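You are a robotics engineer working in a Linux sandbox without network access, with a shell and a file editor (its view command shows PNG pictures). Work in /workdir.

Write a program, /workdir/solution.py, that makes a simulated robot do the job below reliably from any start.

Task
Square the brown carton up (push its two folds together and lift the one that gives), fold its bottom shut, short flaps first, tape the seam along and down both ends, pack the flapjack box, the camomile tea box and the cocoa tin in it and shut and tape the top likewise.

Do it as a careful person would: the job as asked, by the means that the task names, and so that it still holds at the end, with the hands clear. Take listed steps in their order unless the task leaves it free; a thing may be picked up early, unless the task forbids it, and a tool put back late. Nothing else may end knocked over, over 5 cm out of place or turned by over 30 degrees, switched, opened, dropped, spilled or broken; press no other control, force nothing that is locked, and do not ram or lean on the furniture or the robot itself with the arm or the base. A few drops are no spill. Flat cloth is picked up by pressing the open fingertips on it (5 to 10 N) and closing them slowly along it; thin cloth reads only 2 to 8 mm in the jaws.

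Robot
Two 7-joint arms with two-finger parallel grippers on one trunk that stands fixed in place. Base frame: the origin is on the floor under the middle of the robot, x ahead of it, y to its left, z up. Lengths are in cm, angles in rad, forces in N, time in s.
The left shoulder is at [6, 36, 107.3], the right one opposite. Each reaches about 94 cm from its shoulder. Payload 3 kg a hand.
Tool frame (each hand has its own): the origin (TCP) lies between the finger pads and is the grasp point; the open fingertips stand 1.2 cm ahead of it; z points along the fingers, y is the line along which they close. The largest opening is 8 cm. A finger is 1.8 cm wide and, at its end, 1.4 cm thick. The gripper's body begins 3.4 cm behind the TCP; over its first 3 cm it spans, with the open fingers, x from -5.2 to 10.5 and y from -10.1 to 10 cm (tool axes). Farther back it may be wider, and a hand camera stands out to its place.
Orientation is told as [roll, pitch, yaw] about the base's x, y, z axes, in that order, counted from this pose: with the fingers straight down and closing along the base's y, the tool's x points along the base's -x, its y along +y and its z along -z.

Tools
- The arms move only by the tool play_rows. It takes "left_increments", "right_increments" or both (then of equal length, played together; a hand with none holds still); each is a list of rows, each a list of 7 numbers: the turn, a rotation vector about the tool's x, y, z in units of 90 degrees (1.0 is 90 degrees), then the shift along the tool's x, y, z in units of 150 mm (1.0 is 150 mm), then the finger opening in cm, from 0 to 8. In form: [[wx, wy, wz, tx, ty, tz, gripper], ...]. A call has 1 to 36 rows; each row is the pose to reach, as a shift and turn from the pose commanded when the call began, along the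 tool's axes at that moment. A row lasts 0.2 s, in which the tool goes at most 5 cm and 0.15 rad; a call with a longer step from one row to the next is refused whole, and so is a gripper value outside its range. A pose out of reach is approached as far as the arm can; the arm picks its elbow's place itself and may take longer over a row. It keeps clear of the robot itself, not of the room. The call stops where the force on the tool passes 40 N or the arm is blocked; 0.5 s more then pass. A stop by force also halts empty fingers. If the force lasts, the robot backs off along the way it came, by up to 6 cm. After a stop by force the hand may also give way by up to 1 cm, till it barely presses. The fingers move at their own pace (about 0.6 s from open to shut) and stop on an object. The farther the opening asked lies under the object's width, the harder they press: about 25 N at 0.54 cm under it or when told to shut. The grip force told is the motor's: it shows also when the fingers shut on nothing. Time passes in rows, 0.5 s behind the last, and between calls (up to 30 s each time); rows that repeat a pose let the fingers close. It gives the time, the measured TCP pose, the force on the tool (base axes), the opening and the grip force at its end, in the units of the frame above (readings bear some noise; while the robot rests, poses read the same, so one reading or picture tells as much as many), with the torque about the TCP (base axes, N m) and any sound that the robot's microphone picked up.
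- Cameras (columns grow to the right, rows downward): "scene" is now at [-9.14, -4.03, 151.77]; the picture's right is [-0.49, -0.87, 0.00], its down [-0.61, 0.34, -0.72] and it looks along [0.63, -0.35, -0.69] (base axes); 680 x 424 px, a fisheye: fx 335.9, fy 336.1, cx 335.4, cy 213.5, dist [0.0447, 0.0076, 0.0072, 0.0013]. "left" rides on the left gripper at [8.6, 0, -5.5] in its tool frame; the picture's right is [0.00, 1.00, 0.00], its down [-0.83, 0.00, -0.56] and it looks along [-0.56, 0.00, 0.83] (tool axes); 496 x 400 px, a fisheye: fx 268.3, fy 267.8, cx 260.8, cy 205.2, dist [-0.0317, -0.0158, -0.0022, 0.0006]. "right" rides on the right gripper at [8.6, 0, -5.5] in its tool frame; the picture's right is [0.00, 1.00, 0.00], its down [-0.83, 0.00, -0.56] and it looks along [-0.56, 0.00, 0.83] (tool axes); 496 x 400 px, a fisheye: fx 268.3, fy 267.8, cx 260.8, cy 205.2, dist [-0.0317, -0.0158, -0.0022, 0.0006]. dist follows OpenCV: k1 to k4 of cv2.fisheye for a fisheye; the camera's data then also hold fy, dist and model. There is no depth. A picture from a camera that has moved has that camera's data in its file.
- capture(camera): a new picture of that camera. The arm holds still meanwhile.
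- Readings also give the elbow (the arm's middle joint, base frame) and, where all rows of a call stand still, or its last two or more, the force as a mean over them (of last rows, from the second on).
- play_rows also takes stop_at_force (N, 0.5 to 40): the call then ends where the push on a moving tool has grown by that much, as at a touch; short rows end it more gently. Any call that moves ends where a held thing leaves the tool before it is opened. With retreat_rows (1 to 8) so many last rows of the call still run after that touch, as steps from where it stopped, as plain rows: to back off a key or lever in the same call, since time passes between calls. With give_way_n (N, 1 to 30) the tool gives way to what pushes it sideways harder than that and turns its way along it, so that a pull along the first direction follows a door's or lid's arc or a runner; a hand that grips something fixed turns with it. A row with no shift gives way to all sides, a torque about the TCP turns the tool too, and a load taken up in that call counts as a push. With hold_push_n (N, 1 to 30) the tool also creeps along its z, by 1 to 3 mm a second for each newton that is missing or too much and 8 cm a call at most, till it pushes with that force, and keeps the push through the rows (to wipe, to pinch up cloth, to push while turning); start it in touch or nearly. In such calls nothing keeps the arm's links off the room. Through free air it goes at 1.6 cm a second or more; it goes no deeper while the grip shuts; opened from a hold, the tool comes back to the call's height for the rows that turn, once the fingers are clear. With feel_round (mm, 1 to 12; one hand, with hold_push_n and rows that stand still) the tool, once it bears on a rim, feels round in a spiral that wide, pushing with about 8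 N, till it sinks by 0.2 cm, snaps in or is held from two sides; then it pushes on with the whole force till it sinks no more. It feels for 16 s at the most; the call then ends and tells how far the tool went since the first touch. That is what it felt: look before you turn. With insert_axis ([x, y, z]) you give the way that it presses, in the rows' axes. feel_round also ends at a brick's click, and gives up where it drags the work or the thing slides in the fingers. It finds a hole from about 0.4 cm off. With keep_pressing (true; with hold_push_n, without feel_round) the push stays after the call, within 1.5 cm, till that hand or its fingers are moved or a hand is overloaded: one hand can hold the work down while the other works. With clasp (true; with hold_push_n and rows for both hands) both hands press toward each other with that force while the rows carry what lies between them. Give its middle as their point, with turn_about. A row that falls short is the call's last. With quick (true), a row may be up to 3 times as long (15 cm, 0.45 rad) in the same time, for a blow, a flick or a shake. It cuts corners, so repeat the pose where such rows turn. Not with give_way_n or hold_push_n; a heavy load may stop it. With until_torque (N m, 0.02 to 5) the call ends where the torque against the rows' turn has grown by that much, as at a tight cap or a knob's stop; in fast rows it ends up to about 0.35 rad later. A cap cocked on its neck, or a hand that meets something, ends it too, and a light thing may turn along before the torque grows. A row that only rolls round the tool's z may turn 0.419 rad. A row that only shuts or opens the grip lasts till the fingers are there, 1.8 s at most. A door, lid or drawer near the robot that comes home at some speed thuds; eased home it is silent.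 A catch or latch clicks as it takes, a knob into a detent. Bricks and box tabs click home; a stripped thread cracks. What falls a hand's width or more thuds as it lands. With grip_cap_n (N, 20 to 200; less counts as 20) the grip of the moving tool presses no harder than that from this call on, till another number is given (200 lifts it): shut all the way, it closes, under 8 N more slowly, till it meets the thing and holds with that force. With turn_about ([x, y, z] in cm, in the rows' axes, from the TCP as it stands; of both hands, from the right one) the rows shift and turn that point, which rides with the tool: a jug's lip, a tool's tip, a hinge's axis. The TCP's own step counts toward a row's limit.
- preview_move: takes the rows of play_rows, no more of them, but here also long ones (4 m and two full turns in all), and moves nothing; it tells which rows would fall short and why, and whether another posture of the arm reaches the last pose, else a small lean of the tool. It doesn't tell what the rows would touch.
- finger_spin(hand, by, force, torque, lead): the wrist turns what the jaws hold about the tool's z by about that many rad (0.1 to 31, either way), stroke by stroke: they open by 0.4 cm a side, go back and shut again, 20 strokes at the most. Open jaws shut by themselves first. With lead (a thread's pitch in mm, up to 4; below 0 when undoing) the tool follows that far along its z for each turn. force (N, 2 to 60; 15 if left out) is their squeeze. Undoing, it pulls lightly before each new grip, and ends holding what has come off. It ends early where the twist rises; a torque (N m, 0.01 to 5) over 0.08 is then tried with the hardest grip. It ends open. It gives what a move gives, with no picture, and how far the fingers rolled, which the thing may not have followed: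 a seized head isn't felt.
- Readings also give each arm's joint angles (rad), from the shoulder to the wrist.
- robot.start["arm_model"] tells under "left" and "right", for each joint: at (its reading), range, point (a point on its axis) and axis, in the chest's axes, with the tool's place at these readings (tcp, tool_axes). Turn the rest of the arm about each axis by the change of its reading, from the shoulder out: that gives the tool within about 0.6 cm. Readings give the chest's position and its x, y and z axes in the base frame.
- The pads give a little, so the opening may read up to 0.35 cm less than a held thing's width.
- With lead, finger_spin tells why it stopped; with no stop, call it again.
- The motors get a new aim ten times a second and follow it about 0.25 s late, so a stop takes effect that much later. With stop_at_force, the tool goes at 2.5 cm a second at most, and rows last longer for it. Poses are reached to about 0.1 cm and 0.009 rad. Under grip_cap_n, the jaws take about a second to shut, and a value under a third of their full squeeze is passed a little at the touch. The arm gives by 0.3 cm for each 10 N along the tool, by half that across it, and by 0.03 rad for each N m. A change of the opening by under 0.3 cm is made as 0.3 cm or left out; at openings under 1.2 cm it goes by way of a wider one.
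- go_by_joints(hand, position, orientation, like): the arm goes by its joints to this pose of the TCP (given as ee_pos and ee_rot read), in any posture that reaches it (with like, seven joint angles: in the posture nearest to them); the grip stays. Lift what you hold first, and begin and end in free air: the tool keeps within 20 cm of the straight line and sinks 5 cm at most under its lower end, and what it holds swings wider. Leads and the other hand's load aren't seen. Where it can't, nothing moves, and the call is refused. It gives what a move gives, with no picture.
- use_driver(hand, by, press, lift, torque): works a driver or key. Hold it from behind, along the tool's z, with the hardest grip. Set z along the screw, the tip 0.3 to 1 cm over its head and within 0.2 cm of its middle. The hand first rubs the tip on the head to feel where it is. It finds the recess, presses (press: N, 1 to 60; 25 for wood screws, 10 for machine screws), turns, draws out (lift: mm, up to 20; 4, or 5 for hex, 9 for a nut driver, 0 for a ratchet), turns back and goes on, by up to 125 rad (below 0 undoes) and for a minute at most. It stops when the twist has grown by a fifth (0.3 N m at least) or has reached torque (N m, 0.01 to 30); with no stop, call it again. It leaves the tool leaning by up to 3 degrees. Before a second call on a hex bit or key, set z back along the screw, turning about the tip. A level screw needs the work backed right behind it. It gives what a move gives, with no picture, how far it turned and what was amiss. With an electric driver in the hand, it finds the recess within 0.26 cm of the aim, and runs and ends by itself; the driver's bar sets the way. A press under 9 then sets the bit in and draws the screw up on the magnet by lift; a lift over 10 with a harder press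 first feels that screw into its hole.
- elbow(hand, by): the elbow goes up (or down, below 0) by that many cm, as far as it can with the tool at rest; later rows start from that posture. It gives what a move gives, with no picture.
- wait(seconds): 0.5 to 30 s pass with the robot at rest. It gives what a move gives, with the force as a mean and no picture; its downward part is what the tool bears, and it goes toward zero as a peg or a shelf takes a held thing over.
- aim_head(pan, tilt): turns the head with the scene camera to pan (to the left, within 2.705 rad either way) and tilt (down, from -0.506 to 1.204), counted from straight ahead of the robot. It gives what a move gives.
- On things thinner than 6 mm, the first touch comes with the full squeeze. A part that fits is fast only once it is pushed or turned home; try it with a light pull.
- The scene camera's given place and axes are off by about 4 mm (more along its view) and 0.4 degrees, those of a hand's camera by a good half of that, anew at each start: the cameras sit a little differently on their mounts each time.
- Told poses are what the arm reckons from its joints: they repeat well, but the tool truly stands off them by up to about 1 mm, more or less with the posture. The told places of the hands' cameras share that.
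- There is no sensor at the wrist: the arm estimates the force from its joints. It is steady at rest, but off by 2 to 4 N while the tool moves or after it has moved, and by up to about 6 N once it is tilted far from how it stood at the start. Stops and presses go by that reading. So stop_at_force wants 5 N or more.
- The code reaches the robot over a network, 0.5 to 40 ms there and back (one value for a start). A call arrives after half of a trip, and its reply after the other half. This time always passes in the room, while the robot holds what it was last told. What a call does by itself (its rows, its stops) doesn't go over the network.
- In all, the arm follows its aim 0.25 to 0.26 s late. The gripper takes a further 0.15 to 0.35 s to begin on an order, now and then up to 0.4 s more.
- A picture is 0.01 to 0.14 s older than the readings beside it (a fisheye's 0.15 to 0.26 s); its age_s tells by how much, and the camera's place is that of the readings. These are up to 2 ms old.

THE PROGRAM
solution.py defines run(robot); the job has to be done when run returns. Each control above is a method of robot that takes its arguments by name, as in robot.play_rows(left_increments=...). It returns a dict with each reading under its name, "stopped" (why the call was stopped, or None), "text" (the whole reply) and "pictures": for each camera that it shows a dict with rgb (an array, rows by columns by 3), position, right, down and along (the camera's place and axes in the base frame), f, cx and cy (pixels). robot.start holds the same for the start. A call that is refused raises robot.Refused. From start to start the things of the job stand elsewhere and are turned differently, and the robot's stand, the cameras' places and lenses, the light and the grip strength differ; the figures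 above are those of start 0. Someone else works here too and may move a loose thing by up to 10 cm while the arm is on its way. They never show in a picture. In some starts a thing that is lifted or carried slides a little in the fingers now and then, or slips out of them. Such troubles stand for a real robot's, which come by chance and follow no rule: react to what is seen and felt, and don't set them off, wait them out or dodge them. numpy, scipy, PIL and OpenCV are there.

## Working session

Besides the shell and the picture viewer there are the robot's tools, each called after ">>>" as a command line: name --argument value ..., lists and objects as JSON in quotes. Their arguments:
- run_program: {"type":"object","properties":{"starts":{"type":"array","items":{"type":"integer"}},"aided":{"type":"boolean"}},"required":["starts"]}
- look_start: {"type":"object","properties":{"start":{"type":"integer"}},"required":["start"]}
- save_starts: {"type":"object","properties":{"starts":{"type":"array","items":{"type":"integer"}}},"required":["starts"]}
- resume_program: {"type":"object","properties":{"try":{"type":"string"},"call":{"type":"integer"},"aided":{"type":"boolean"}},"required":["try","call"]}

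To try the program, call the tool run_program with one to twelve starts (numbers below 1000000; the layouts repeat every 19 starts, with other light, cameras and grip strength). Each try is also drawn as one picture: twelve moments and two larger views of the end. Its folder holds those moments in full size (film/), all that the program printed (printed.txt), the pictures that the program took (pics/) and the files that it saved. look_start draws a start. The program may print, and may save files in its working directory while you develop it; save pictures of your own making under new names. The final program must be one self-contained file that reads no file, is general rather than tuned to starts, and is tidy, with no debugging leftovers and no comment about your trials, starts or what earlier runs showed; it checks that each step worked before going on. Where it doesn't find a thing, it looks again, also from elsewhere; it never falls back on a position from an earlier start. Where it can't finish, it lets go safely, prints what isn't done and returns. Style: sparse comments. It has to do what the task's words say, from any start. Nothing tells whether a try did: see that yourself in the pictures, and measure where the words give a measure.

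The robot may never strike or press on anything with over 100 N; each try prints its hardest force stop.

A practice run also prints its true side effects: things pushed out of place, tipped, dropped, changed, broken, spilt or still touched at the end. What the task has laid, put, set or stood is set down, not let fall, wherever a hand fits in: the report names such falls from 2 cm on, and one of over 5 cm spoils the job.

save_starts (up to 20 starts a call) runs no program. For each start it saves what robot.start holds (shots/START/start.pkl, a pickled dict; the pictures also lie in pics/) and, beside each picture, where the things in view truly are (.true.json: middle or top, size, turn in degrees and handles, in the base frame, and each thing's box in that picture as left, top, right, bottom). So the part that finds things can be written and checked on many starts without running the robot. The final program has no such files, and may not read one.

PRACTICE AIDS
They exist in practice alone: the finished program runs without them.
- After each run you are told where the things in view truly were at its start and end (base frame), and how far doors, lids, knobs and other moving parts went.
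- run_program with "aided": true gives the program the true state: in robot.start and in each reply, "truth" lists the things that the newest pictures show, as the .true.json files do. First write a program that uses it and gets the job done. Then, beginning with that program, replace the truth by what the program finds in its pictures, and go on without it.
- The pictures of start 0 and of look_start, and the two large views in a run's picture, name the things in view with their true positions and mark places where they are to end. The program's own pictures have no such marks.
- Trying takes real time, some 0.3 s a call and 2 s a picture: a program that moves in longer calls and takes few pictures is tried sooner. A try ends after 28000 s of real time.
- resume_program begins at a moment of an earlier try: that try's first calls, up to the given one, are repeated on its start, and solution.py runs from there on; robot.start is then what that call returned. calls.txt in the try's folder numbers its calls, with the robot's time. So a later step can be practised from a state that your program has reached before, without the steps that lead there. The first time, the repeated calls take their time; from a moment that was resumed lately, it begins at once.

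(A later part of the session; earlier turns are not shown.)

>>> run_program --starts '[23,24,26,30,35,20,21,22,28,32,33,34]' --aided true

```text
start 23: the program ran to its end; ended at 966 s after 432 calls; force stops 0; side effects: camomile tea box was let fall 2 cm into its place; picture: runs/070_start23/film.png
truly, at the start (base frame, cm): brown carton middle [70.1, -21.3, 74.2], turned -75.0 degrees; flapjack box middle [58.6, 4.1, 76.1], turned 122.0 degrees; brown carton inside top [65.3, -22.6, 81.8], turned -75.0 degrees; camomile tea box middle [78.7, 17.1, 76.4], turned 166.0 degrees; cocoa tin middle [69.6, 1.5, 76.8], turned 38.0 degrees; brown carton back bottom flap middle [64.9, -38.2, 75.1], turned to 0.0 degrees (shut 90.0, open 0.0); brown carton front bottom flap middle [61.1, -23.7, 74.2], turned to 0.0 degrees (shut 90.0, open 0.0); brown carton back wall middle [74.0, -35.8, 75.1], turned to 178.0 degrees (shut 90.0, open 0.0); brown carton left bottom flap middle [60.5, -20.2, 74.8], turned to 0.0 degrees (shut 90.0, open 0.0); brown carton left wall middle [69.2, -17.9, 74.8], turned to 2.0 degrees (shut 90.0, open 0.0); brown carton back top flap middle [83.1, -33.4, 75.1], turned to 0.0 degrees (shut 90.0, open 0.0); brown carton left top flap middle [77.9, -15.6, 74.8], turned to 0.0 degrees (shut 90.0, open 0.0); red tape gun middle [77.0, -60.3, 76.9], turned -7.0 degrees; brown carton front top flap middle [79.2, -18.9, 74.2], turned to 0.0 degrees (shut 90.0, open 0.0)
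truly, at the end (base frame, cm): brown carton middle [59.9, -10.6, 79.7], turned 151.0 degrees; brown carton right top flap middle [57.0, 0.0, 84.9], turned to 89.9 degrees (shut 90.0, open 0.0); brown carton back top flap middle [65.0, -0.2, 85.3], turned to 90.2 degrees (shut 90.0, open 0.0); brown carton right wall middle [53.6, 1.7, 79.7], turned to 87.6 degrees (shut 90.0, open 0.0); brown carton back wall middle [66.8, 3.1, 79.7], turned to 92.4 degrees (shut 90.0, open 0.0); brown carton front top flap middle [61.7, -7.3, 85.3], turned to 90.2 degrees (shut 90.0, open 0.0); brown carton left top flap middle [69.7, -7.5, 84.9], turned to 89.9 degrees (shut 90.0, open 0.0); red tape gun middle [77.1, -60.1, 76.9], turned -7.0 degrees
truly, parts that move: brown carton back bottom flap turns from 90 (shut) to 0 (open) degrees: 0 at the start, -4.9 to 90.3 on the way, 90 at the end; brown carton front bottom flap turns from 90 (shut) to 0 (open) degrees: 0 at the start, -1.4 to 90.3 on the way, 90 at the end; brown carton back wall turns from 90 (shut) to 0 (open) degrees: 178 at the start, 89 to 178 on the way, 92.4 at the end; brown carton left bottom flap turns from 90 (shut) to 0 (open) degrees: 0 at the start, 0 to 110.8 on the way, 89.7 at the end; brown carton left wall turns from 90 (shut) to 0 (open) degrees: 2 at the start, 2 to 91 on the way, 87.6 at the end; brown carton back top flap turns from 90 (shut) to 0 (open) degrees: 0 at the start, -114.4 to 90.3 on the way, 90.2 at the end; brown carton left top flap turns from 90 (shut) to 0 (open) degrees: 0 at the start, 0 to 111.5 on the way, 89.9 at the end; brown carton front top flap turns from 90 (shut) to 0 (open) degrees: 0 at the start, -113.3 to 90.3 on the way, 90.2 at the end
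13 Trouble: the left hand missed its hold
432 DONE 432

start 24: the program ran to its end; ended at 924 s after 421 calls; force stops 0; side effects: camomile tea box was let fall 3 cm into its place; picture: runs/070_start24/film.png
truly, at the start (base frame, cm): brown carton middle [62.4, -8.4, 74.2], turned -82.0 degrees; flapjack box middle [80.8, 0.2, 76.1], turned 94.0 degrees; brown carton inside top [57.5, -9.1, 81.8], turned -82.0 degrees; camomile tea box middle [78.5, 18.8, 76.4], turned -139.0 degrees; cocoa tin middle [55.6, 9.0, 76.8], turned 161.0 degrees; brown carton back bottom flap middle [55.3, -24.6, 75.1], turned to 0.0 degrees (shut 90.0, open 0.0); brown carton left bottom flap middle [53.0, -6.2, 74.8], turned to 0.0 degrees (shut 90.0, open 0.0); brown carton left wall middle [61.9, -4.9, 74.8], turned to 2.0 degrees (shut 90.0, open 0.0); brown carton back wall middle [64.6, -23.2, 75.1], turned to 178.0 degrees (shut 90.0, open 0.0); brown carton front bottom flap middle [53.1, -9.8, 74.2], turned to 0.0 degrees (shut 90.0, open 0.0); brown carton left top flap middle [70.8, -3.6, 74.8], turned to 0.0 degrees (shut 90.0, open 0.0); brown carton front top flap middle [71.7, -7.0, 74.2], turned to 0.0 degrees (shut 90.0, open 0.0); brown carton back top flap middle [73.9, -21.8, 75.1], turned to 0.0 degrees (shut 90.0, open 0.0)
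truly, at the end (base frame, cm): brown carton middle [60.2, -9.8, 79.7], turned 150.0 degrees; brown carton right top flap middle [57.4, 0.9, 84.9], turned to 89.9 degrees (shut 90.0, open 0.0); brown carton back top flap middle [65.4, 0.6, 85.3], turned to 90.2 degrees (shut 90.0, open 0.0); brown carton right wall middle [54.0, 2.6, 79.7], turned to 87.4 degrees (shut 90.0, open 0.0); brown carton back wall middle [67.3, 3.9, 79.7], turned to 92.6 degrees (shut 90.0, open 0.0); brown carton front top flap middle [62.1, -6.4, 85.3], turned to 90.2 degrees (shut 90.0, open 0.0); red tape gun middle [69.9, -61.9, 76.9], turned 1.0 degrees; brown carton left top flap middle [70.1, -6.7, 84.9], turned to 89.9 degrees (shut 90.0, open 0.0)
truly, parts that move: brown carton back bottom flap turns from 90 (shut) to 0 (open) degrees: 0 at the start, -5 to 90.3 on the way, 90 at the end; brown carton left bottom flap turns from 90 (shut) to 0 (open) degrees: 0 at the start, 0 to 113.4 on the way, 89.7 at the end; brown carton left wall turns from 90 (shut) to 0 (open) degrees: 2 at the start, 2 to 91.4 on the way, 87.4 at the end; brown carton back wall turns from 90 (shut) to 0 (open) degrees: 178 at the start, 88.6 to 178 on the way, 92.6 at the end; brown carton front bottom flap turns from 90 (shut) to 0 (open) degrees: 0 at the start, -1.4 to 90.3 on the way, 90 at the end; brown carton left top flap turns from 90 (shut) to 0 (open) degrees: 0 at the start, -0.1 to 113.6 on the way, 89.9 at the end; brown carton front top flap turns from 90 (shut) to 0 (open) degrees: 0 at the start, -115.4 to 90.3 on the way, 90.2 at the end; brown carton back top flap turns from 90 (shut) to 0 (open) degrees: 0 at the start, -112.4 to 90.3 on the way, 90.2 at the end
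421 DONE 421

start 26: the program ran to its end; ended at 1046 s after 482 calls; force stops 0; side effects: none; picture: runs/070_start26/film.png
truly, at the start (base frame, cm): brown carton middle [73.7, -20.0, 74.2], turned -111.0 degrees; flapjack box middle [62.6, 9.3, 76.1], turned 64.0 degrees; brown carton inside top [69.1, -18.2, 81.8], turned -111.0 degrees; camomile tea box middle [77.1, 1.4, 76.4], turned 166.0 degrees; cocoa tin middle [51.3, 10.5, 76.8], turned 155.0 degrees; brown carton back bottom flap middle [59.6, -30.5, 75.1], turned to 0.0 degrees (shut 90.0, open 0.0); brown carton back wall middle [68.3, -33.9, 75.1], turned to 178.0 degrees (shut 90.0, open 0.0); brown carton front bottom flap middle [65.0, -16.6, 74.2], turned to 0.0 degrees (shut 90.0, open 0.0); brown carton left bottom flap middle [66.6, -13.4, 74.8], turned to 0.0 degrees (shut 90.0, open 0.0); brown carton back top flap middle [77.1, -37.3, 75.1], turned to 0.0 degrees (shut 90.0, open 0.0); brown carton left wall middle [75.0, -16.7, 74.8], turned to 2.0 degrees (shut 90.0, open 0.0); brown carton front top flap middle [82.5, -23.4, 74.2], turned to 0.0 degrees (shut 90.0, open 0.0); red tape gun middle [77.7, -53.4, 76.9], turned 12.0 degrees; brown carton left top flap middle [83.4, -19.9, 74.8], turned to 0.0 degrees (shut 90.0, open 0.0)
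truly, at the end (base frame, cm): brown carton middle [59.6, -10.1, 79.7], turned 151.0 degrees; brown carton right top flap middle [56.7, 0.5, 84.9], turned to 89.9 degrees (shut 90.0, open 0.0); brown carton back top flap middle [64.7, 0.3, 85.3], turned to 90.2 degrees (shut 90.0, open 0.0); brown carton right wall middle [53.3, 2.2, 79.7], turned to 87.5 degrees (shut 90.0, open 0.0); brown carton back wall middle [66.6, 3.6, 79.7], turned to 92.5 degrees (shut 90.0, open 0.0); brown carton front top flap middle [61.4, -6.8, 85.3], turned to 90.2 degrees (shut 90.0, open 0.0); red tape gun middle [77.8, -53.6, 76.9], turned 12.0 degrees; brown carton left top flap middle [69.4, -7.0, 84.9], turned to 89.9 degrees (shut 90.0, open 0.0)
truly, parts that move: brown carton back bottom flap turns from 90 (shut) to 0 (open) degrees: 0 at the start, -5 to 90.3 on the way, 90 at the end; brown carton back wall turns from 90 (shut) to 0 (open) degrees: 178 at the start, 89.1 to 178 on the way, 92.5 at the end; brown carton front bottom flap turns from 90 (shut) to 0 (open) degrees: 0 at the start, -1.4 to 90.3 on the way, 90 at the end; brown carton left bottom flap turns from 90 (shut) to 0 (open) degrees: 0 at the start, 0 to 111.7 on the way, 89.7 at the end; brown carton back top flap turns from 90 (shut) to 0 (open) degrees: 0 at the start, -112.5 to 90.3 on the way, 90.2 at the end; brown carton left wall turns from 90 (shut) to 0 (open) degrees: 2 at the start, 2 to 90.9 on the way, 87.5 at the end; brown carton front top flap turns from 90 (shut) to 0 (open) degrees: 0 at the start, -113.4 to 90.3 on the way, 90.2 at the end; brown carton left top flap turns from 90 (shut) to 0 (open) degrees: 0 at the start, -0.6 to 110.7 on the way, 89.9 at the end
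72 Trouble: the carton did not open
96 Trouble: the carton did not open
482 DONE 482

start 30: the program ran to its end; ended at 470 s after 231 calls; force stops 0; side effects: welcome carton back bottom is still touched; picture: runs/070_start30/film.png
truly, at the start (base frame, cm): brown carton middle [71.4, -21.0, 74.2], turned -87.0 degrees; flapjack box middle [63.8, 0.2, 76.1], turned 18.0 degrees; brown carton inside top [66.5, -21.3, 81.8], turned -87.0 degrees; camomile tea box middle [66.4, 20.3, 76.4], turned -8.0 degrees; cocoa tin middle [81.1, -2.2, 76.8], turned 77.0 degrees; brown carton front bottom flap middle [62.1, -21.5, 74.2], turned to 0.0 degrees (shut 90.0, open 0.0); brown carton back bottom flap middle [62.8, -36.4, 75.1], turned to 0.0 degrees (shut 90.0, open 0.0); brown carton left bottom flap middle [62.3, -17.9, 74.8], turned to 0.0 degrees (shut 90.0, open 0.0); brown carton right bottom flap middle [63.3, -39.9, 74.4], turned to -0.0 degrees (shut 90.0, open 0.0); brown carton back wall middle [72.1, -36.0, 75.1], turned to 178.0 degrees (shut 90.0, open 0.0); brown carton left wall middle [71.3, -17.5, 74.8], turned to 2.0 degrees (shut 90.0, open 0.0); brown carton left top flap middle [80.3, -17.1, 74.8], turned to 0.0 degrees (shut 90.0, open 0.0); brown carton front top flap middle [80.8, -20.6, 74.2], turned to 0.0 degrees (shut 90.0, open 0.0); brown carton back top flap middle [81.5, -35.5, 75.1], turned to 0.0 degrees (shut 90.0, open 0.0)
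truly, at the end (base frame, cm): brown carton middle [58.7, -9.7, 87.3], turned -30.0 degrees; flapjack box middle [59.5, 33.0, 76.1], turned 90.0 degrees; brown carton inside top [62.5, -3.0, 92.3], turned -30.0 degrees; camomile tea box middle [69.1, 33.0, 76.4], turned -90.0 degrees; cocoa tin middle [78.8, 33.2, 76.8], turned 19.0 degrees; brown carton back bottom flap middle [65.0, 0.0, 92.9], turned to 90.2 degrees (shut 90.0, open 0.0); brown carton left bottom flap middle [56.3, 0.4, 92.4], turned to 89.9 degrees (shut 90.0, open 0.0); brown carton back wall middle [67.0, 3.3, 87.4], turned to 92.6 degrees (shut 90.0, open 0.0); brown carton front bottom flap middle [60.5, -6.3, 92.9], turned to 90.1 degrees (shut 90.0, open 0.0); brown carton right bottom flap middle [69.2, -6.7, 92.7], turned to 89.9 degrees (shut 90.0, open 0.0); brown carton left wall middle [53.2, 2.4, 87.1], turned to 87.4 degrees (shut 90.0, open 0.0); brown carton right wall middle [72.5, -8.8, 87.6], turned to 87.4 degrees (shut 90.0, open 0.0); brown carton back top flap middle [67.2, 3.4, 78.0], turned to -2.0 degrees (shut 90.0, open 0.0); brown carton left top flap middle [53.4, 2.4, 78.1], turned to -0.0 degrees (shut 90.0, open 0.0); brown carton front top flap middle [59.0, -9.6, 77.9], turned to 2.2 degrees (shut 90.0, open 0.0); brown carton right top flap middle [72.7, -8.9, 78.6], turned to 0.0 degrees (shut 90.0, open 0.0)
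truly, parts that move: brown carton front bottom flap turns from 90 (shut) to 0 (open) degrees: 0 at the start, -1.4 to 90.3 on the way, 90.1 at the end; brown carton back bottom flap turns from 90 (shut) to 0 (open) degrees: 0 at the start, -4.7 to 90.3 on the way, 90.2 at the end; brown carton left bottom flap turns from 90 (shut) to 0 (open) degrees: 0 at the start, 0 to 113.1 on the way, 89.9 at the end; brown carton right bottom flap turns from 90 (shut) to 0 (open) degrees: -0 at the start, -0 to 111 on the way, 89.9 at the end; brown carton back wall turns from 90 (shut) to 0 (open) degrees: 178 at the start, 89.3 to 178 on the way, 92.6 at the end; brown carton left wall turns from 90 (shut) to 0 (open) degrees: 2 at the start, 2 to 90.7 on the way, 87.4 at the end; brown carton left top flap turns from 90 (shut) to 0 (open) degrees: 0 at the start, 0 to 0 on the way, -0 at the end; brown carton front top flap turns from 90 (shut) to 0 (open) degrees: 0 at the start, -0.5 to 2.9 on the way, 2.2 at the end
25 Trouble: a thing slipped out of the left hand
37 Trouble: something is in the way of the left hand
212 Trouble: stopped in row 9 (left hand): the arm was blocked (hand on something outside); th
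221 Trouble: the left hand fell short
225 Trouble: the left hand fell short
229 Trouble: the left hand fell short
231 FAILED shut and tape the bottom

start 35: the program ran to its end; ended at 972 s after 430 calls; force stops 0; side effects: none; picture: runs/070_start35/film.png
truly, at the start (base frame, cm): brown carton middle [69.0, -30.2, 74.2], turned -85.0 degrees; flapjack box middle [69.4, -3.5, 76.1], turned 75.0 degrees; brown carton inside top [64.0, -30.7, 81.8], turned -85.0 degrees; camomile tea box middle [69.4, 13.3, 76.4], turned -134.0 degrees; cocoa tin middle [53.3, -3.2, 76.8], turned 31.0 degrees; brown carton front bottom flap middle [59.6, -31.1, 74.2], turned to 0.0 degrees (shut 90.0, open 0.0); brown carton back bottom flap middle [61.0, -46.0, 75.1], turned to 0.0 degrees (shut 90.0, open 0.0); brown carton left bottom flap middle [59.7, -27.5, 74.8], turned to 0.0 degrees (shut 90.0, open 0.0); brown carton back wall middle [70.4, -45.1, 75.1], turned to 178.0 degrees (shut 90.0, open 0.0); brown carton left wall middle [68.7, -26.7, 74.8], turned to 2.0 degrees (shut 90.0, open 0.0)
truly, at the end (base frame, cm): brown carton middle [58.3, -10.4, 79.7], turned 151.0 degrees; brown carton right top flap middle [55.4, 0.2, 84.9], turned to 89.9 degrees (shut 90.0, open 0.0); brown carton back top flap middle [63.3, 0.0, 85.3], turned to 90.2 degrees (shut 90.0, open 0.0); brown carton right wall middle [52.0, 1.9, 79.7], turned to 87.5 degrees (shut 90.0, open 0.0); brown carton back wall middle [65.2, 3.4, 79.7], turned to 92.5 degrees (shut 90.0, open 0.0); brown carton front top flap middle [60.2, -7.0, 85.3], turned to 90.2 degrees (shut 90.0, open 0.0); brown carton left top flap middle [68.1, -7.2, 84.9], turned to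 89.9 degrees (shut 90.0, open 0.0)
truly, parts that move: brown carton front bottom flap turns from 90 (shut) to 0 (open) degrees: 0 at the start, -1.4 to 90.3 on the way, 90 at the end; brown carton back bottom flap turns from 90 (shut) to 0 (open) degrees: 0 at the start, -6 to 90.3 on the way, 90 at the end; brown carton left bottom flap turns from 90 (shut) to 0 (open) degrees: 0 at the start, 0 to 110.3 on the way, 89.7 at the end; brown carton back wall turns from 90 (shut) to 0 (open) degrees: 178 at the start, 88.4 to 178 on the way, 92.5 at the end; brown carton left wall turns from 90 (shut) to 0 (open) degrees: 2 at the start, 2 to 91.6 on the way, 87.5 at the end; brown carton back top flap turns from 90 (shut) to 0 (open) degrees: 0 at the start, -113.8 to 90.3 on the way, 90.2 at the end; brown carton front top flap turns from 90 (shut) to 0 (open) degrees: 0 at the start, -114.7 to 90.3 on the way, 90.2 at the end; brown carton left top flap turns from 90 (shut) to 0 (open) degrees: 0 at the start, 0 to 110.8 on the way, 89.9 at the end
430 DONE 430

start 20: the program ran to its end; ended at 926 s after 424 calls; force stops 0; side effects: none; picture: runs/070_start20/film.png
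truly, at the start (base frame, cm): brown carton middle [66.6, -15.1, 74.2], turned -87.0 degrees; flapjack box middle [71.8, 6.3, 76.1], turned 152.0 degrees; brown carton inside top [61.7, -15.3, 81.8], turned -87.0 degrees; camomile tea box middle [86.4, 13.5, 76.4], turned -152.0 degrees; cocoa tin middle [60.6, 16.3, 76.8], turned 78.0 degrees; brown carton back bottom flap middle [58.1, -30.5, 75.1], turned to 0.0 degrees (shut 90.0, open 0.0); brown carton front bottom flap middle [57.3, -15.6, 74.2], turned to 0.0 degrees (shut 90.0, open 0.0); brown carton back wall middle [67.5, -30.0, 75.1], turned to 178.0 degrees (shut 90.0, open 0.0); brown carton left bottom flap middle [57.5, -12.0, 74.8], turned to 0.0 degrees (shut 90.0, open 0.0); brown carton left wall middle [66.4, -11.5, 74.8], turned to 2.0 degrees (shut 90.0, open 0.0); brown carton left top flap middle [75.4, -11.0, 74.8], turned to 0.0 degrees (shut 90.0, open 0.0); brown carton front top flap middle [76.0, -14.5, 74.2], turned to 0.0 degrees (shut 90.0, open 0.0); brown carton back top flap middle [76.8, -29.5, 75.1], turned to 0.0 degrees (shut 90.0, open 0.0)
truly, at the end (base frame, cm): brown carton middle [59.1, -10.1, 79.7], turned 152.0 degrees; brown carton right top flap middle [56.1, 0.4, 84.9], turned to 89.9 degrees (shut 90.0, open 0.0); brown carton back top flap middle [64.1, 0.3, 85.3], turned to 90.2 degrees (shut 90.0, open 0.0); brown carton right wall middle [52.7, 2.1, 79.7], turned to 87.6 degrees (shut 90.0, open 0.0); brown carton back wall middle [65.9, 3.7, 79.7], turned to 92.4 degrees (shut 90.0, open 0.0); brown carton front top flap middle [61.0, -6.8, 85.3], turned to 90.2 degrees (shut 90.0, open 0.0); brown carton left top flap middle [68.9, -6.9, 84.9],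 turned to 89.9 degrees (shut 90.0, open 0.0); red tape gun middle [81.9, -57.9, 76.9], turned 29.0 degrees
truly, parts that move: brown carton back bottom flap turns from 90 (shut) to 0 (open) degrees: 0 at the start, -5.4 to 90.3 on the way, 90 at the end; brown carton front bottom flap turns from 90 (shut) to 0 (open) degrees: 0 at the start, -1.7 to 90.3 on the way, 90 at the end; brown carton back wall turns from 90 (shut) to 0 (open) degrees: 178 at the start, 88.8 to 178 on the way, 92.4 at the end; brown carton left bottom flap turns from 90 (shut) to 0 (open) degrees: 0 at the start, 0 to 114 on the way, 89.7 at the end; brown carton left wall turns from 90 (shut) to 0 (open) degrees: 2 at the start, 2 to 91.2 on the way, 87.6 at the end; brown carton left top flap turns from 90 (shut) to 0 (open) degrees: 0 at the start, 0 to 111.6 on the way, 89.9 at the end; brown carton front top flap turns from 90 (shut) to 0 (open) degrees: 0 at the start, -114.3 to 90.3 on the way, 90.2 at the end; brown carton back top flap turns from 90 (shut) to 0 (open) degrees: 0 at the start, -113.6 to 90.3 on the way, 90.2 at the end
424 DONE 424

start 21: the program ran to its end; ended at 957 s after 430 calls; force stops 0; side effects: none; picture: runs/070_start21/film.png
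truly, at the start (base frame, cm): brown carton middle [68.2, -26.1, 74.2], turned -61.0 degrees; flapjack box middle [71.5, -3.9, 76.1], turned -164.0 degrees; brown carton inside top [63.8, -28.5, 81.8], turned -61.0 degrees; camomile tea box middle [80.5, 12.3, 76.4], turned -65.0 degrees; cocoa tin middle [67.8, 16.7, 76.8], turned 122.0 degrees; brown carton left bottom flap middle [58.6, -27.5, 74.8], turned to 0.0 degrees (shut 90.0, open 0.0); brown carton front bottom flap middle [60.0, -30.7, 74.2], turned to 0.0 degrees (shut 90.0, open 0.0); brown carton back bottom flap middle [67.3, -43.8, 75.1], turned to 0.0 degrees (shut 90.0, open 0.0); brown carton left wall middle [66.4, -23.1, 74.8], turned to 2.0 degrees (shut 90.0, open 0.0); brown carton back wall middle [75.5, -39.2, 75.1], turned to 178.0 degrees (shut 90.0, open 0.0); brown carton left top flap middle [74.3, -18.6, 74.8], turned to 0.0 degrees (shut 90.0, open 0.0); brown carton front top flap middle [76.3, -21.5, 74.2], turned to 0.0 degrees (shut 90.0, open 0.0); brown carton back top flap middle [83.7, -34.6, 75.1], turned to 0.0 degrees (shut 90.0, open 0.0)
truly, at the end (base frame, cm): brown carton middle [59.2, -9.1, 79.7], turned 148.0 degrees; brown carton right top flap middle [57.0, 1.6, 84.9], turned to 89.9 degrees (shut 90.0, open 0.0); brown carton back top flap middle [64.9, 1.0, 85.3], turned to 90.2 degrees (shut 90.0, open 0.0); brown carton right wall middle [53.7, 3.6, 79.7], turned to 87.5 degrees (shut 90.0, open 0.0); brown carton back wall middle [67.0, 4.2, 79.7], turned to 92.5 degrees (shut 90.0, open 0.0); brown carton front top flap middle [61.3, -5.9, 85.3], turned to 90.2 degrees (shut 90.0, open 0.0); brown carton left top flap middle [69.2, -6.5, 84.9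], turned to 89.9 degrees (shut 90.0, open 0.0)
truly, parts that move: brown carton left bottom flap turns from 90 (shut) to 0 (open) degrees: 0 at the start, 0 to 112.6 on the way, 89.7 at the end; brown carton front bottom flap turns from 90 (shut) to 0 (open) degrees: 0 at the start, -1.5 to 90.3 on the way, 90 at the end; brown carton back bottom flap turns from 90 (shut) to 0 (open) degrees: 0 at the start, -5.2 to 90.3 on the way, 90 at the end; brown carton left wall turns from 90 (shut) to 0 (open) degrees: 2 at the start, 2 to 90.9 on the way, 87.5 at the end; brown carton back wall turns from 90 (shut) to 0 (open) degrees: 178 at the start, 89.1 to 178 on the way, 92.5 at the end; brown carton left top flap turns from 90 (shut) to 0 (open) degrees: 0 at the start, 0 to 112.9 on the way, 89.9 at the end; brown carton front top flap turns from 90 (shut) to 0 (open) degrees: 0 at the start, -116.6 to 90.3 on the way, 90.2 at the end; brown carton back top flap turns from 90 (shut) to 0 (open) degrees: 0 at the start, -111.4 to 90.3 on the way, 90.2 at the end
430 DONE 430

start 22: the program ran to its end; ended at 950 s after 430 calls; force stops 0; side effects: none; picture: runs/070_start22/film.png
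truly, at the start (base frame, cm): brown carton middle [72.8, -25.9, 74.2], turned -74.0 degrees; flapjack box middle [68.9, 16.9, 76.1], turned 23.0 degrees; brown carton inside top [68.1, -27.3, 81.8], turned -74.0 degrees; camomile tea box middle [71.8, -5.4, 76.4], turned 74.0 degrees; cocoa tin middle [60.9, -2.8, 76.8], turned -109.0 degrees; brown carton back bottom flap middle [68.0, -42.9, 75.1], turned to 0.0 degrees (shut 90.0, open 0.0); brown carton front bottom flap middle [63.8, -28.5, 74.2], turned to 0.0 degrees (shut 90.0, open 0.0); brown carton left bottom flap middle [63.2, -25.0, 74.8], turned to 0.0 degrees (shut 90.0, open 0.0); brown carton back wall middle [77.0, -40.3, 75.1], turned to 178.0 degrees (shut 90.0, open 0.0); brown carton left wall middle [71.9, -22.5, 74.8], turned to 2.0 degrees (shut 90.0, open 0.0); red tape gun middle [71.0, -65.8, 76.9], turned 21.0 degrees; brown carton left top flap middle [80.5, -20.0, 74.8], turned to 0.0 degrees (shut 90.0, open 0.0); brown carton back top flap middle [86.0, -37.7, 75.1], turned to 0.0 degrees (shut 90.0, open 0.0); brown carton front top flap middle [81.8, -23.3, 74.2], turned to 0.0 degrees (shut 90.0, open 0.0)
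truly, at the end (base frame, cm): brown carton middle [57.5, -9.5, 79.7], turned 150.0 degrees; brown carton right top flap middle [54.8, 1.1, 84.9], turned to 89.9 degrees (shut 90.0, open 0.0); brown carton back top flap middle [62.8, 0.8, 85.3], turned to 90.2 degrees (shut 90.0, open 0.0); brown carton right wall middle [51.4, 2.9, 79.7], turned to 87.6 degrees (shut 90.0, open 0.0); brown carton back wall middle [64.7, 4.1, 79.7], turned to 92.4 degrees (shut 90.0, open 0.0); brown carton front top flap middle [59.5, -6.2, 85.3], turned to 90.2 degrees (shut 90.0, open 0.0); brown carton left top flap middle [67.4, -6.5, 84.9], turned to 89.9 degrees (shut 90.0, open 0.0); red tape gun middle [71.0, -65.5, 76.9], turned 22.0 degrees
truly, parts that move: brown carton back bottom flap turns from 90 (shut) to 0 (open) degrees: 0 at the start, -5.7 to 90.3 on the way, 90 at the end; brown carton front bottom flap turns from 90 (shut) to 0 (open) degrees: 0 at the start, -1.5 to 90.3 on the way, 90 at the end; brown carton left bottom flap turns from 90 (shut) to 0 (open) degrees: 0 at the start, 0 to 109.5 on the way, 89.7 at the end; brown carton back wall turns from 90 (shut) to 0 (open) degrees: 178 at the start, 88.1 to 178 on the way, 92.4 at the end; brown carton left wall turns from 90 (shut) to 0 (open) degrees: 2 at the start, 2 to 91.9 on the way, 87.6 at the end; brown carton left top flap turns from 90 (shut) to 0 (open) degrees: 0 at the start, -0.2 to 112.1 on the way, 89.9 at the end; brown carton back top flap turns from 90 (shut) to 0 (open) degrees: 0 at the start, -113.1 to 90.3 on the way, 90.2 at the end; brown carton front top flap turns from 90 (shut) to 0 (open) degrees: 0 at the start, -116.2 to 90.3 on the way, 90.2 at the end
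430 DONE 430

start 28: the program ran to its end; ended at 940 s after 423 calls; force stops 0; side effects: none; picture: runs/070_start28/film.png
truly, at the start (base frame, cm): brown carton middle [62.1, -14.0, 74.2], turned -63.0 degrees; flapjack box middle [66.4, 19.0, 76.1], turned -92.0 degrees; brown carton inside top [57.7, -16.2, 81.8], turned -63.0 degrees; camomile tea box middle [84.0, 7.3, 76.4], turned -19.0 degrees; cocoa tin middle [60.7, 6.6, 76.8], turned -69.0 degrees; brown carton left bottom flap middle [52.5, -14.9, 74.8], turned to 0.0 degrees (shut 90.0, open 0.0); brown carton front bottom flap middle [53.8, -18.2, 74.2], turned to 0.0 degrees (shut 90.0, open 0.0); brown carton back bottom flap middle [60.5, -31.6, 75.1], turned to 0.0 degrees (shut 90.0, open 0.0); brown carton left wall middle [60.5, -10.8, 74.8], turned to 2.0 degrees (shut 90.0, open 0.0); brown carton back wall middle [68.9, -27.3, 75.1], turned to 178.0 degrees (shut 90.0, open 0.0); brown carton left top flap middle [68.6, -6.8, 74.8], turned to 0.0 degrees (shut 90.0, open 0.0); brown carton front top flap middle [70.5, -9.7, 74.2], turned to 0.0 degrees (shut 90.0, open 0.0); brown carton back top flap middle [77.3, -23.1, 75.1], turned to 0.0 degrees (shut 90.0, open 0.0)
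truly, at the end (base frame, cm): brown carton middle [58.6, -9.5, 79.7], turned 152.0 degrees; brown carton right top flap middle [55.4, 1.0, 84.9], turned to 89.9 degrees (shut 90.0, open 0.0); brown carton back top flap middle [63.4, 1.0, 85.3], turned to 90.2 degrees (shut 90.0, open 0.0); brown carton back wall middle [65.1, 4.3, 79.7], turned to 92.5 degrees (shut 90.0, open 0.0); brown carton right wall middle [51.9, 2.6, 79.7], turned to 87.5 degrees (shut 90.0, open 0.0); brown carton front top flap middle [60.3, -6.2, 85.3], turned to 90.2 degrees (shut 90.0, open 0.0); brown carton left top flap middle [68.3, -6.2, 84.9], turned to 89.9 degrees (shut 90.0, open 0.0); red tape gun middle [81.2, -53.5, 76.9], turned 1.0 degrees
truly, parts that move: brown carton left bottom flap turns from 90 (shut) to 0 (open) degrees: 0 at the start, 0 to 111.7 on the way, 89.7 at the end; brown carton front bottom flap turns from 90 (shut) to 0 (open) degrees: 0 at the start, -1.4 to 90.3 on the way, 90 at the end; brown carton back bottom flap turns from 90 (shut) to 0 (open) degrees: 0 at the start, -5.5 to 90.3 on the way, 90 at the end; brown carton left wall turns from 90 (shut) to 0 (open) degrees: 2 at the start, 2 to 91.3 on the way, 87.5 at the end; brown carton back wall turns from 90 (shut) to 0 (open) degrees: 178 at the start, 88.7 to 178 on the way, 92.5 at the end; brown carton left top flap turns from 90 (shut) to 0 (open) degrees: 0 at the start, 0 to 109.8 on the way, 89.9 at the end; brown carton front top flap turns from 90 (shut) to 0 (open) degrees: 0 at the start, -115.7 to 90.3 on the way, 90.2 at the end; brown carton back top flap turns from 90 (shut) to 0 (open) degrees: 0 at the start, -112 to 90.3 on the way, 90.2 at the end
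423 DONE 423

start 32: the program ran to its end; ended at 999 s after 465 calls; force stops 0; side effects: camomile tea box was let fall 2 cm into its place; picture: runs/070_start32/film.png
truly, at the start (base frame, cm): flapjack box middle [72.1, 4.7, 76.1], turned 23.0 degrees; brown carton inside top [65.4, -27.0, 81.8], turned -114.0 degrees; camomile tea box middle [86.3, -1.0, 76.4], turned 114.0 degrees; cocoa tin middle [59.4, -2.5, 76.8], turned 23.0 degrees; brown carton back bottom flap middle [55.3, -38.9, 75.1], turned to 0.0 degrees (shut 90.0, open 0.0); brown carton right bottom flap middle [54.3, -42.3, 74.4], turned to -0.0 degrees (shut 90.0, open 0.0); brown carton back wall middle [63.9, -42.7, 75.1], turned to 178.0 degrees (shut 90.0, open 0.0); brown carton front bottom flap middle [61.3, -25.2, 74.2], turned to 0.0 degrees (shut 90.0, open 0.0); brown carton left bottom flap middle [63.1, -22.2, 74.8], turned to 0.0 degrees (shut 90.0, open 0.0); brown carton left wall middle [71.3, -25.8, 74.8], turned to 2.0 degrees (shut 90.0, open 0.0); brown carton back top flap middle [72.5, -46.5, 75.1], turned to 0.0 degrees (shut 90.0, open 0.0); brown carton front top flap middle [78.5, -32.8, 74.2], turned to 0.0 degrees (shut 90.0, open 0.0); brown carton left top flap middle [79.6, -29.4, 74.8], turned to 0.0 degrees (shut 90.0, open 0.0)
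truly, at the end (base frame, cm): brown carton middle [59.0, -8.9, 79.7], turned 152.0 degrees; brown carton right top flap middle [55.8, 1.6, 84.9], turned to 89.9 degrees (shut 90.0, open 0.0); brown carton back top flap middle [63.8, 1.6, 85.3], turned to 90.2 degrees (shut 90.0, open 0.0); brown carton right wall middle [52.4, 3.2, 79.7], turned to 87.4 degrees (shut 90.0, open 0.0); brown carton back wall middle [65.5, 5.0, 79.7], turned to 92.6 degrees (shut 90.0, open 0.0); brown carton front top flap middle [60.8, -5.6, 85.3], turned to 90.2 degrees (shut 90.0, open 0.0); brown carton left top flap middle [68.7, -5.5, 84.9], turned to 89.9 degrees (shut 90.0, open 0.0)
truly, parts that move: brown carton back bottom flap turns from 90 (shut) to 0 (open) degrees: 0 at the start, -5.2 to 90.3 on the way, 90.1 at the end; brown carton right bottom flap turns from 90 (shut) to 0 (open) degrees: -0 at the start, -0 to 107 on the way, 89.8 at the end; brown carton back wall turns from 90 (shut) to 0 (open) degrees: 178 at the start, 88.8 to 178 on the way, 92.6 at the end; brown carton front bottom flap turns from 90 (shut) to 0 (open) degrees: 0 at the start, -1.4 to 90.3 on the way, 90 at the end; brown carton left bottom flap turns from 90 (shut) to 0 (open) degrees: 0 at the start, 0 to 112.2 on the way, 89.7 at the end; brown carton left wall turns from 90 (shut) to 0 (open) degrees: 2 at the start, 2 to 91.2 on the way, 87.4 at the end; brown carton back top flap turns from 90 (shut) to 0 (open) degrees: 0 at the start, -113.9 to 90.3 on the way, 90.2 at the end; brown carton front top flap turns from 90 (shut) to 0 (open) degrees: 0 at the start, -114.5 to 90.3 on the way, 90.2 at the end
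289 Trouble: the left hand fell short
465 DONE 465

start 33: the program ran to its end; ended at 991 s after 455 calls; force stops 0; side effects: camomile tea box was let fall 2 cm into its place; picture: runs/070_start33/film.png
truly, at the start (base frame, cm): brown carton middle [58.9, -23.8, 74.2], turned -91.0 degrees; flapjack box middle [71.9, 21.8, 76.1], turned 86.0 degrees; brown carton inside top [54.0, -23.7, 81.8], turned -91.0 degrees; camomile tea box middle [74.1, 4.0, 76.4], turned -5.0 degrees; cocoa tin middle [60.5, -6.9, 76.8], turned -68.0 degrees; brown carton back wall middle [58.6, -38.8, 75.1], turned to 178.0 degrees (shut 90.0, open 0.0); brown carton back bottom flap middle [49.2, -38.6, 75.1], turned to 0.0 degrees (shut 90.0, open 0.0); brown carton back top flap middle [68.0, -39.0, 75.1], turned to 0.0 degrees (shut 90.0, open 0.0); brown carton front bottom flap middle [49.5, -23.6, 74.2], turned to 0.0 degrees (shut 90.0, open 0.0); brown carton left wall middle [59.0, -20.3, 74.8], turned to 2.0 degrees (shut 90.0, open 0.0); brown carton left bottom flap middle [50.0, -20.1, 74.8], turned to 0.0 degrees (shut 90.0, open 0.0); brown carton front top flap middle [68.3, -24.0, 74.2], turned to 0.0 degrees (shut 90.0, open 0.0); brown carton left top flap middle [68.0, -20.5, 74.8], turned to 0.0 degrees (shut 90.0, open 0.0); red tape gun middle [81.0, -60.4, 76.9], turned -14.0 degrees
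truly, at the end (base frame, cm): brown carton middle [59.3, -10.0, 79.7], turned 153.0 degrees; brown carton right top flap middle [56.0, 0.4, 84.9], turned to 89.9 degrees (shut 90.0, open 0.0); brown carton back top flap middle [63.9, 0.6, 85.3], turned to 90.2 degrees (shut 90.0, open 0.0); brown carton back wall middle [65.6, 4.0, 79.7], turned to 92.5 degrees (shut 90.0, open 0.0); brown carton right wall middle [52.5, 2.0, 79.7], turned to 87.5 degrees (shut 90.0, open 0.0); brown carton front top flap middle [61.0, -6.6, 85.3], turned to 90.2 degrees (shut 90.0, open 0.0); brown carton left top flap middle [69.0, -6.5, 84.9], turned to 89.9 degrees (shut 90.0, open 0.0)
truly, parts that move: brown carton back wall turns from 90 (shut) to 0 (open) degrees: 178 at the start, 88.7 to 178 on the way, 92.5 at the end; brown carton back bottom flap turns from 90 (shut) to 0 (open) degrees: 0 at the start, -5.1 to 90.3 on the way, 90 at the end; brown carton back top flap turns from 90 (shut) to 0 (open) degrees: 0 at the start, -113.3 to 90.3 on the way, 90.2 at the end; brown carton front bottom flap turns from 90 (shut) to 0 (open) degrees: 0 at the start, -1.4 to 90.3 on the way, 90 at the end; brown carton left wall turns from 90 (shut) to 0 (open) degrees: 2 at the start, 2 to 91.3 on the way, 87.5 at the end; brown carton left bottom flap turns from 90 (shut) to 0 (open) degrees: 0 at the start, 0 to 113.2 on the way, 89.7 at the end; brown carton front top flap turns from 90 (shut) to 0 (open) degrees: 0 at the start, -115.2 to 90.3 on the way, 90.2 at the end; brown carton left top flap turns from 90 (shut) to 0 (open) degrees: 0 at the start, 0 to 111.2 on the way, 89.9 at the end
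195 Trouble: a thing slipped out of the right hand
300 Trouble: something is in the way of the left hand
455 DONE 455

start 34: the program ran to its end; ended at 487 s after 232 calls; force stops 4, the hardest at 46 N; side effects: none; picture: runs/070_start34/film.png
truly, at the start (base frame, cm): brown carton middle [66.1, -29.8, 74.2], turned -98.0 degrees; flapjack box middle [69.5, -5.8, 76.1], turned 68.0 degrees; brown carton inside top [61.2, -29.1, 81.8], turned -98.0 degrees; camomile tea box middle [83.6, 8.1, 76.4], turned 13.0 degrees; cocoa tin middle [71.1, 6.5, 76.8], turned -6.0 degrees; brown carton back bottom flap middle [54.7, -43.3, 75.1], turned to 0.0 degrees (shut 90.0, open 0.0); brown carton front bottom flap middle [56.8, -28.5, 74.2], turned to 0.0 degrees (shut 90.0, open 0.0); brown carton left bottom flap middle [57.7, -25.0, 74.8], turned to 0.0 degrees (shut 90.0, open 0.0); brown carton back wall middle [64.0, -44.6, 75.1], turned to 178.0 degrees (shut 90.0, open 0.0); brown carton left wall middle [66.6, -26.3, 74.8], turned to 2.0 degrees (shut 90.0, open 0.0); brown carton back top flap middle [73.3, -45.9, 75.1], turned to 0.0 degrees (shut 90.0, open 0.0); brown carton front top flap middle [75.4, -31.1, 74.2], turned to 0.0 degrees (shut 90.0, open 0.0); brown carton left top flap middle [75.5, -27.6, 74.8], turned to 0.0 degrees (shut 90.0, open 0.0)
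truly, at the end (base frame, cm): brown carton middle [60.1, -14.5, 87.1], turned -32.0 degrees; flapjack box middle [59.6, 25.8, 76.1], turned 90.0 degrees; brown carton inside top [64.1, -7.9, 92.1], turned -32.0 degrees; camomile tea box middle [78.7, 25.9, 76.4], turned 90.0 degrees; cocoa tin middle [69.2, 26.0, 76.8], turned -36.0 degrees; brown carton right bottom flap middle [71.4, -12.3, 94.5], turned to 55.8 degrees (shut 90.0, open 0.0); brown carton back bottom flap middle [69.1, -1.7, 96.5], turned to -3.8 degrees (shut 90.0, open 0.0); brown carton front bottom flap middle [59.9, -14.7, 96.5], turned to -4.1 degrees (shut 90.0, open 0.0); brown carton left bottom flap middle [58.0, -4.4, 93.5], turned to 71.6 degrees (shut 90.0, open 0.0); brown carton back wall middle [69.0, -1.9, 87.1], turned to 93.8 degrees (shut 90.0, open 0.0); brown carton right wall middle [74.0, -14.1, 87.1], turned to 86.2 degrees (shut 90.0, open 0.0); brown carton left wall middle [55.0, -2.3, 87.1], turned to 86.2 degrees (shut 90.0, open 0.0); brown carton back top flap middle [69.1, -1.7, 77.8], turned to -4.6 degrees (shut 90.0, open 0.0); brown carton front top flap middle [60.1, -14.4, 77.8], turned to 1.8 degrees (shut 90.0, open 0.0); brown carton left top flap middle [55.0, -2.3, 78.1], turned to -0.1 degrees (shut 90.0, open 0.0)
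truly, parts that move: brown carton back bottom flap turns from 90 (shut) to 0 (open) degrees: 0 at the start, -26.1 to 4.1 on the way, -3.8 at the end; brown carton front bottom flap turns from 90 (shut) to 0 (open) degrees: 0 at the start, -31.3 to 5 on the way, -4.1 at the end; brown carton left bottom flap turns from 90 (shut) to 0 (open) degrees: 0 at the start, 0 to 120.7 on the way, 71.6 at the end; brown carton back wall turns from 90 (shut) to 0 (open) degrees: 178 at the start, 88.5 to 178 on the way, 93.8 at the end; brown carton left wall turns from 90 (shut) to 0 (open) degrees: 2 at the start, 2 to 91.5 on the way, 86.2 at the end; brown carton back top flap turns from 90 (shut) to 0 (open) degrees: 0 at the start, -5.8 to 2.8 on the way, -4.6 at the end; brown carton front top flap turns from 90 (shut) to 0 (open) degrees: 0 at the start, -0.9 to 5.6 on the way, 1.8 at the end; brown carton left top flap turns from 90 (shut) to 0 (open) degrees: 0 at the start, -0.1 to 0 on the way, -0.1 at the end
130 Trouble: stopped in row 16 (left hand): the force on the tool passed its limit at 46 N (th
141 Trouble: stopped in row 5 (left hand): the force on the tool passed its limit at 45 N (the
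171 Trouble: stopped in row 17 (left hand): the force on the tool passed its limit at 45 N (th
229 Trouble: stopped in row 22 (left hand): the force on the tool passed its limit at 42 N (th
232 FAILED shut and tape the bottom
```

```bash
cd /workdir && ls && wc -l src/*.py && ls runs | tail -30
```

```text
dev
mk.py
pics
runs
shots
solution.py
src
start0
  263 src/a_base.py
  105 src/b_things.py
  386 src/c_see.py
    9 src/c_truth.py
  904 src/d_job.py
   13 src/e_run.py
  163 src/z_dev.py
 1843 total
068_start12
068_start3
068_start4
068_start7
068_start8
068_start9
069_start19
069_start23
069_start24
069_start25
069_start26
069_start27
069_start29
069_start30
069_start31
069_start35
069_start36
069_start37
070_start20
070_start21
070_start22
070_start23
070_start24
070_start26
070_start28
070_start30
070_start32
070_start33
070_start34
070_start35
```

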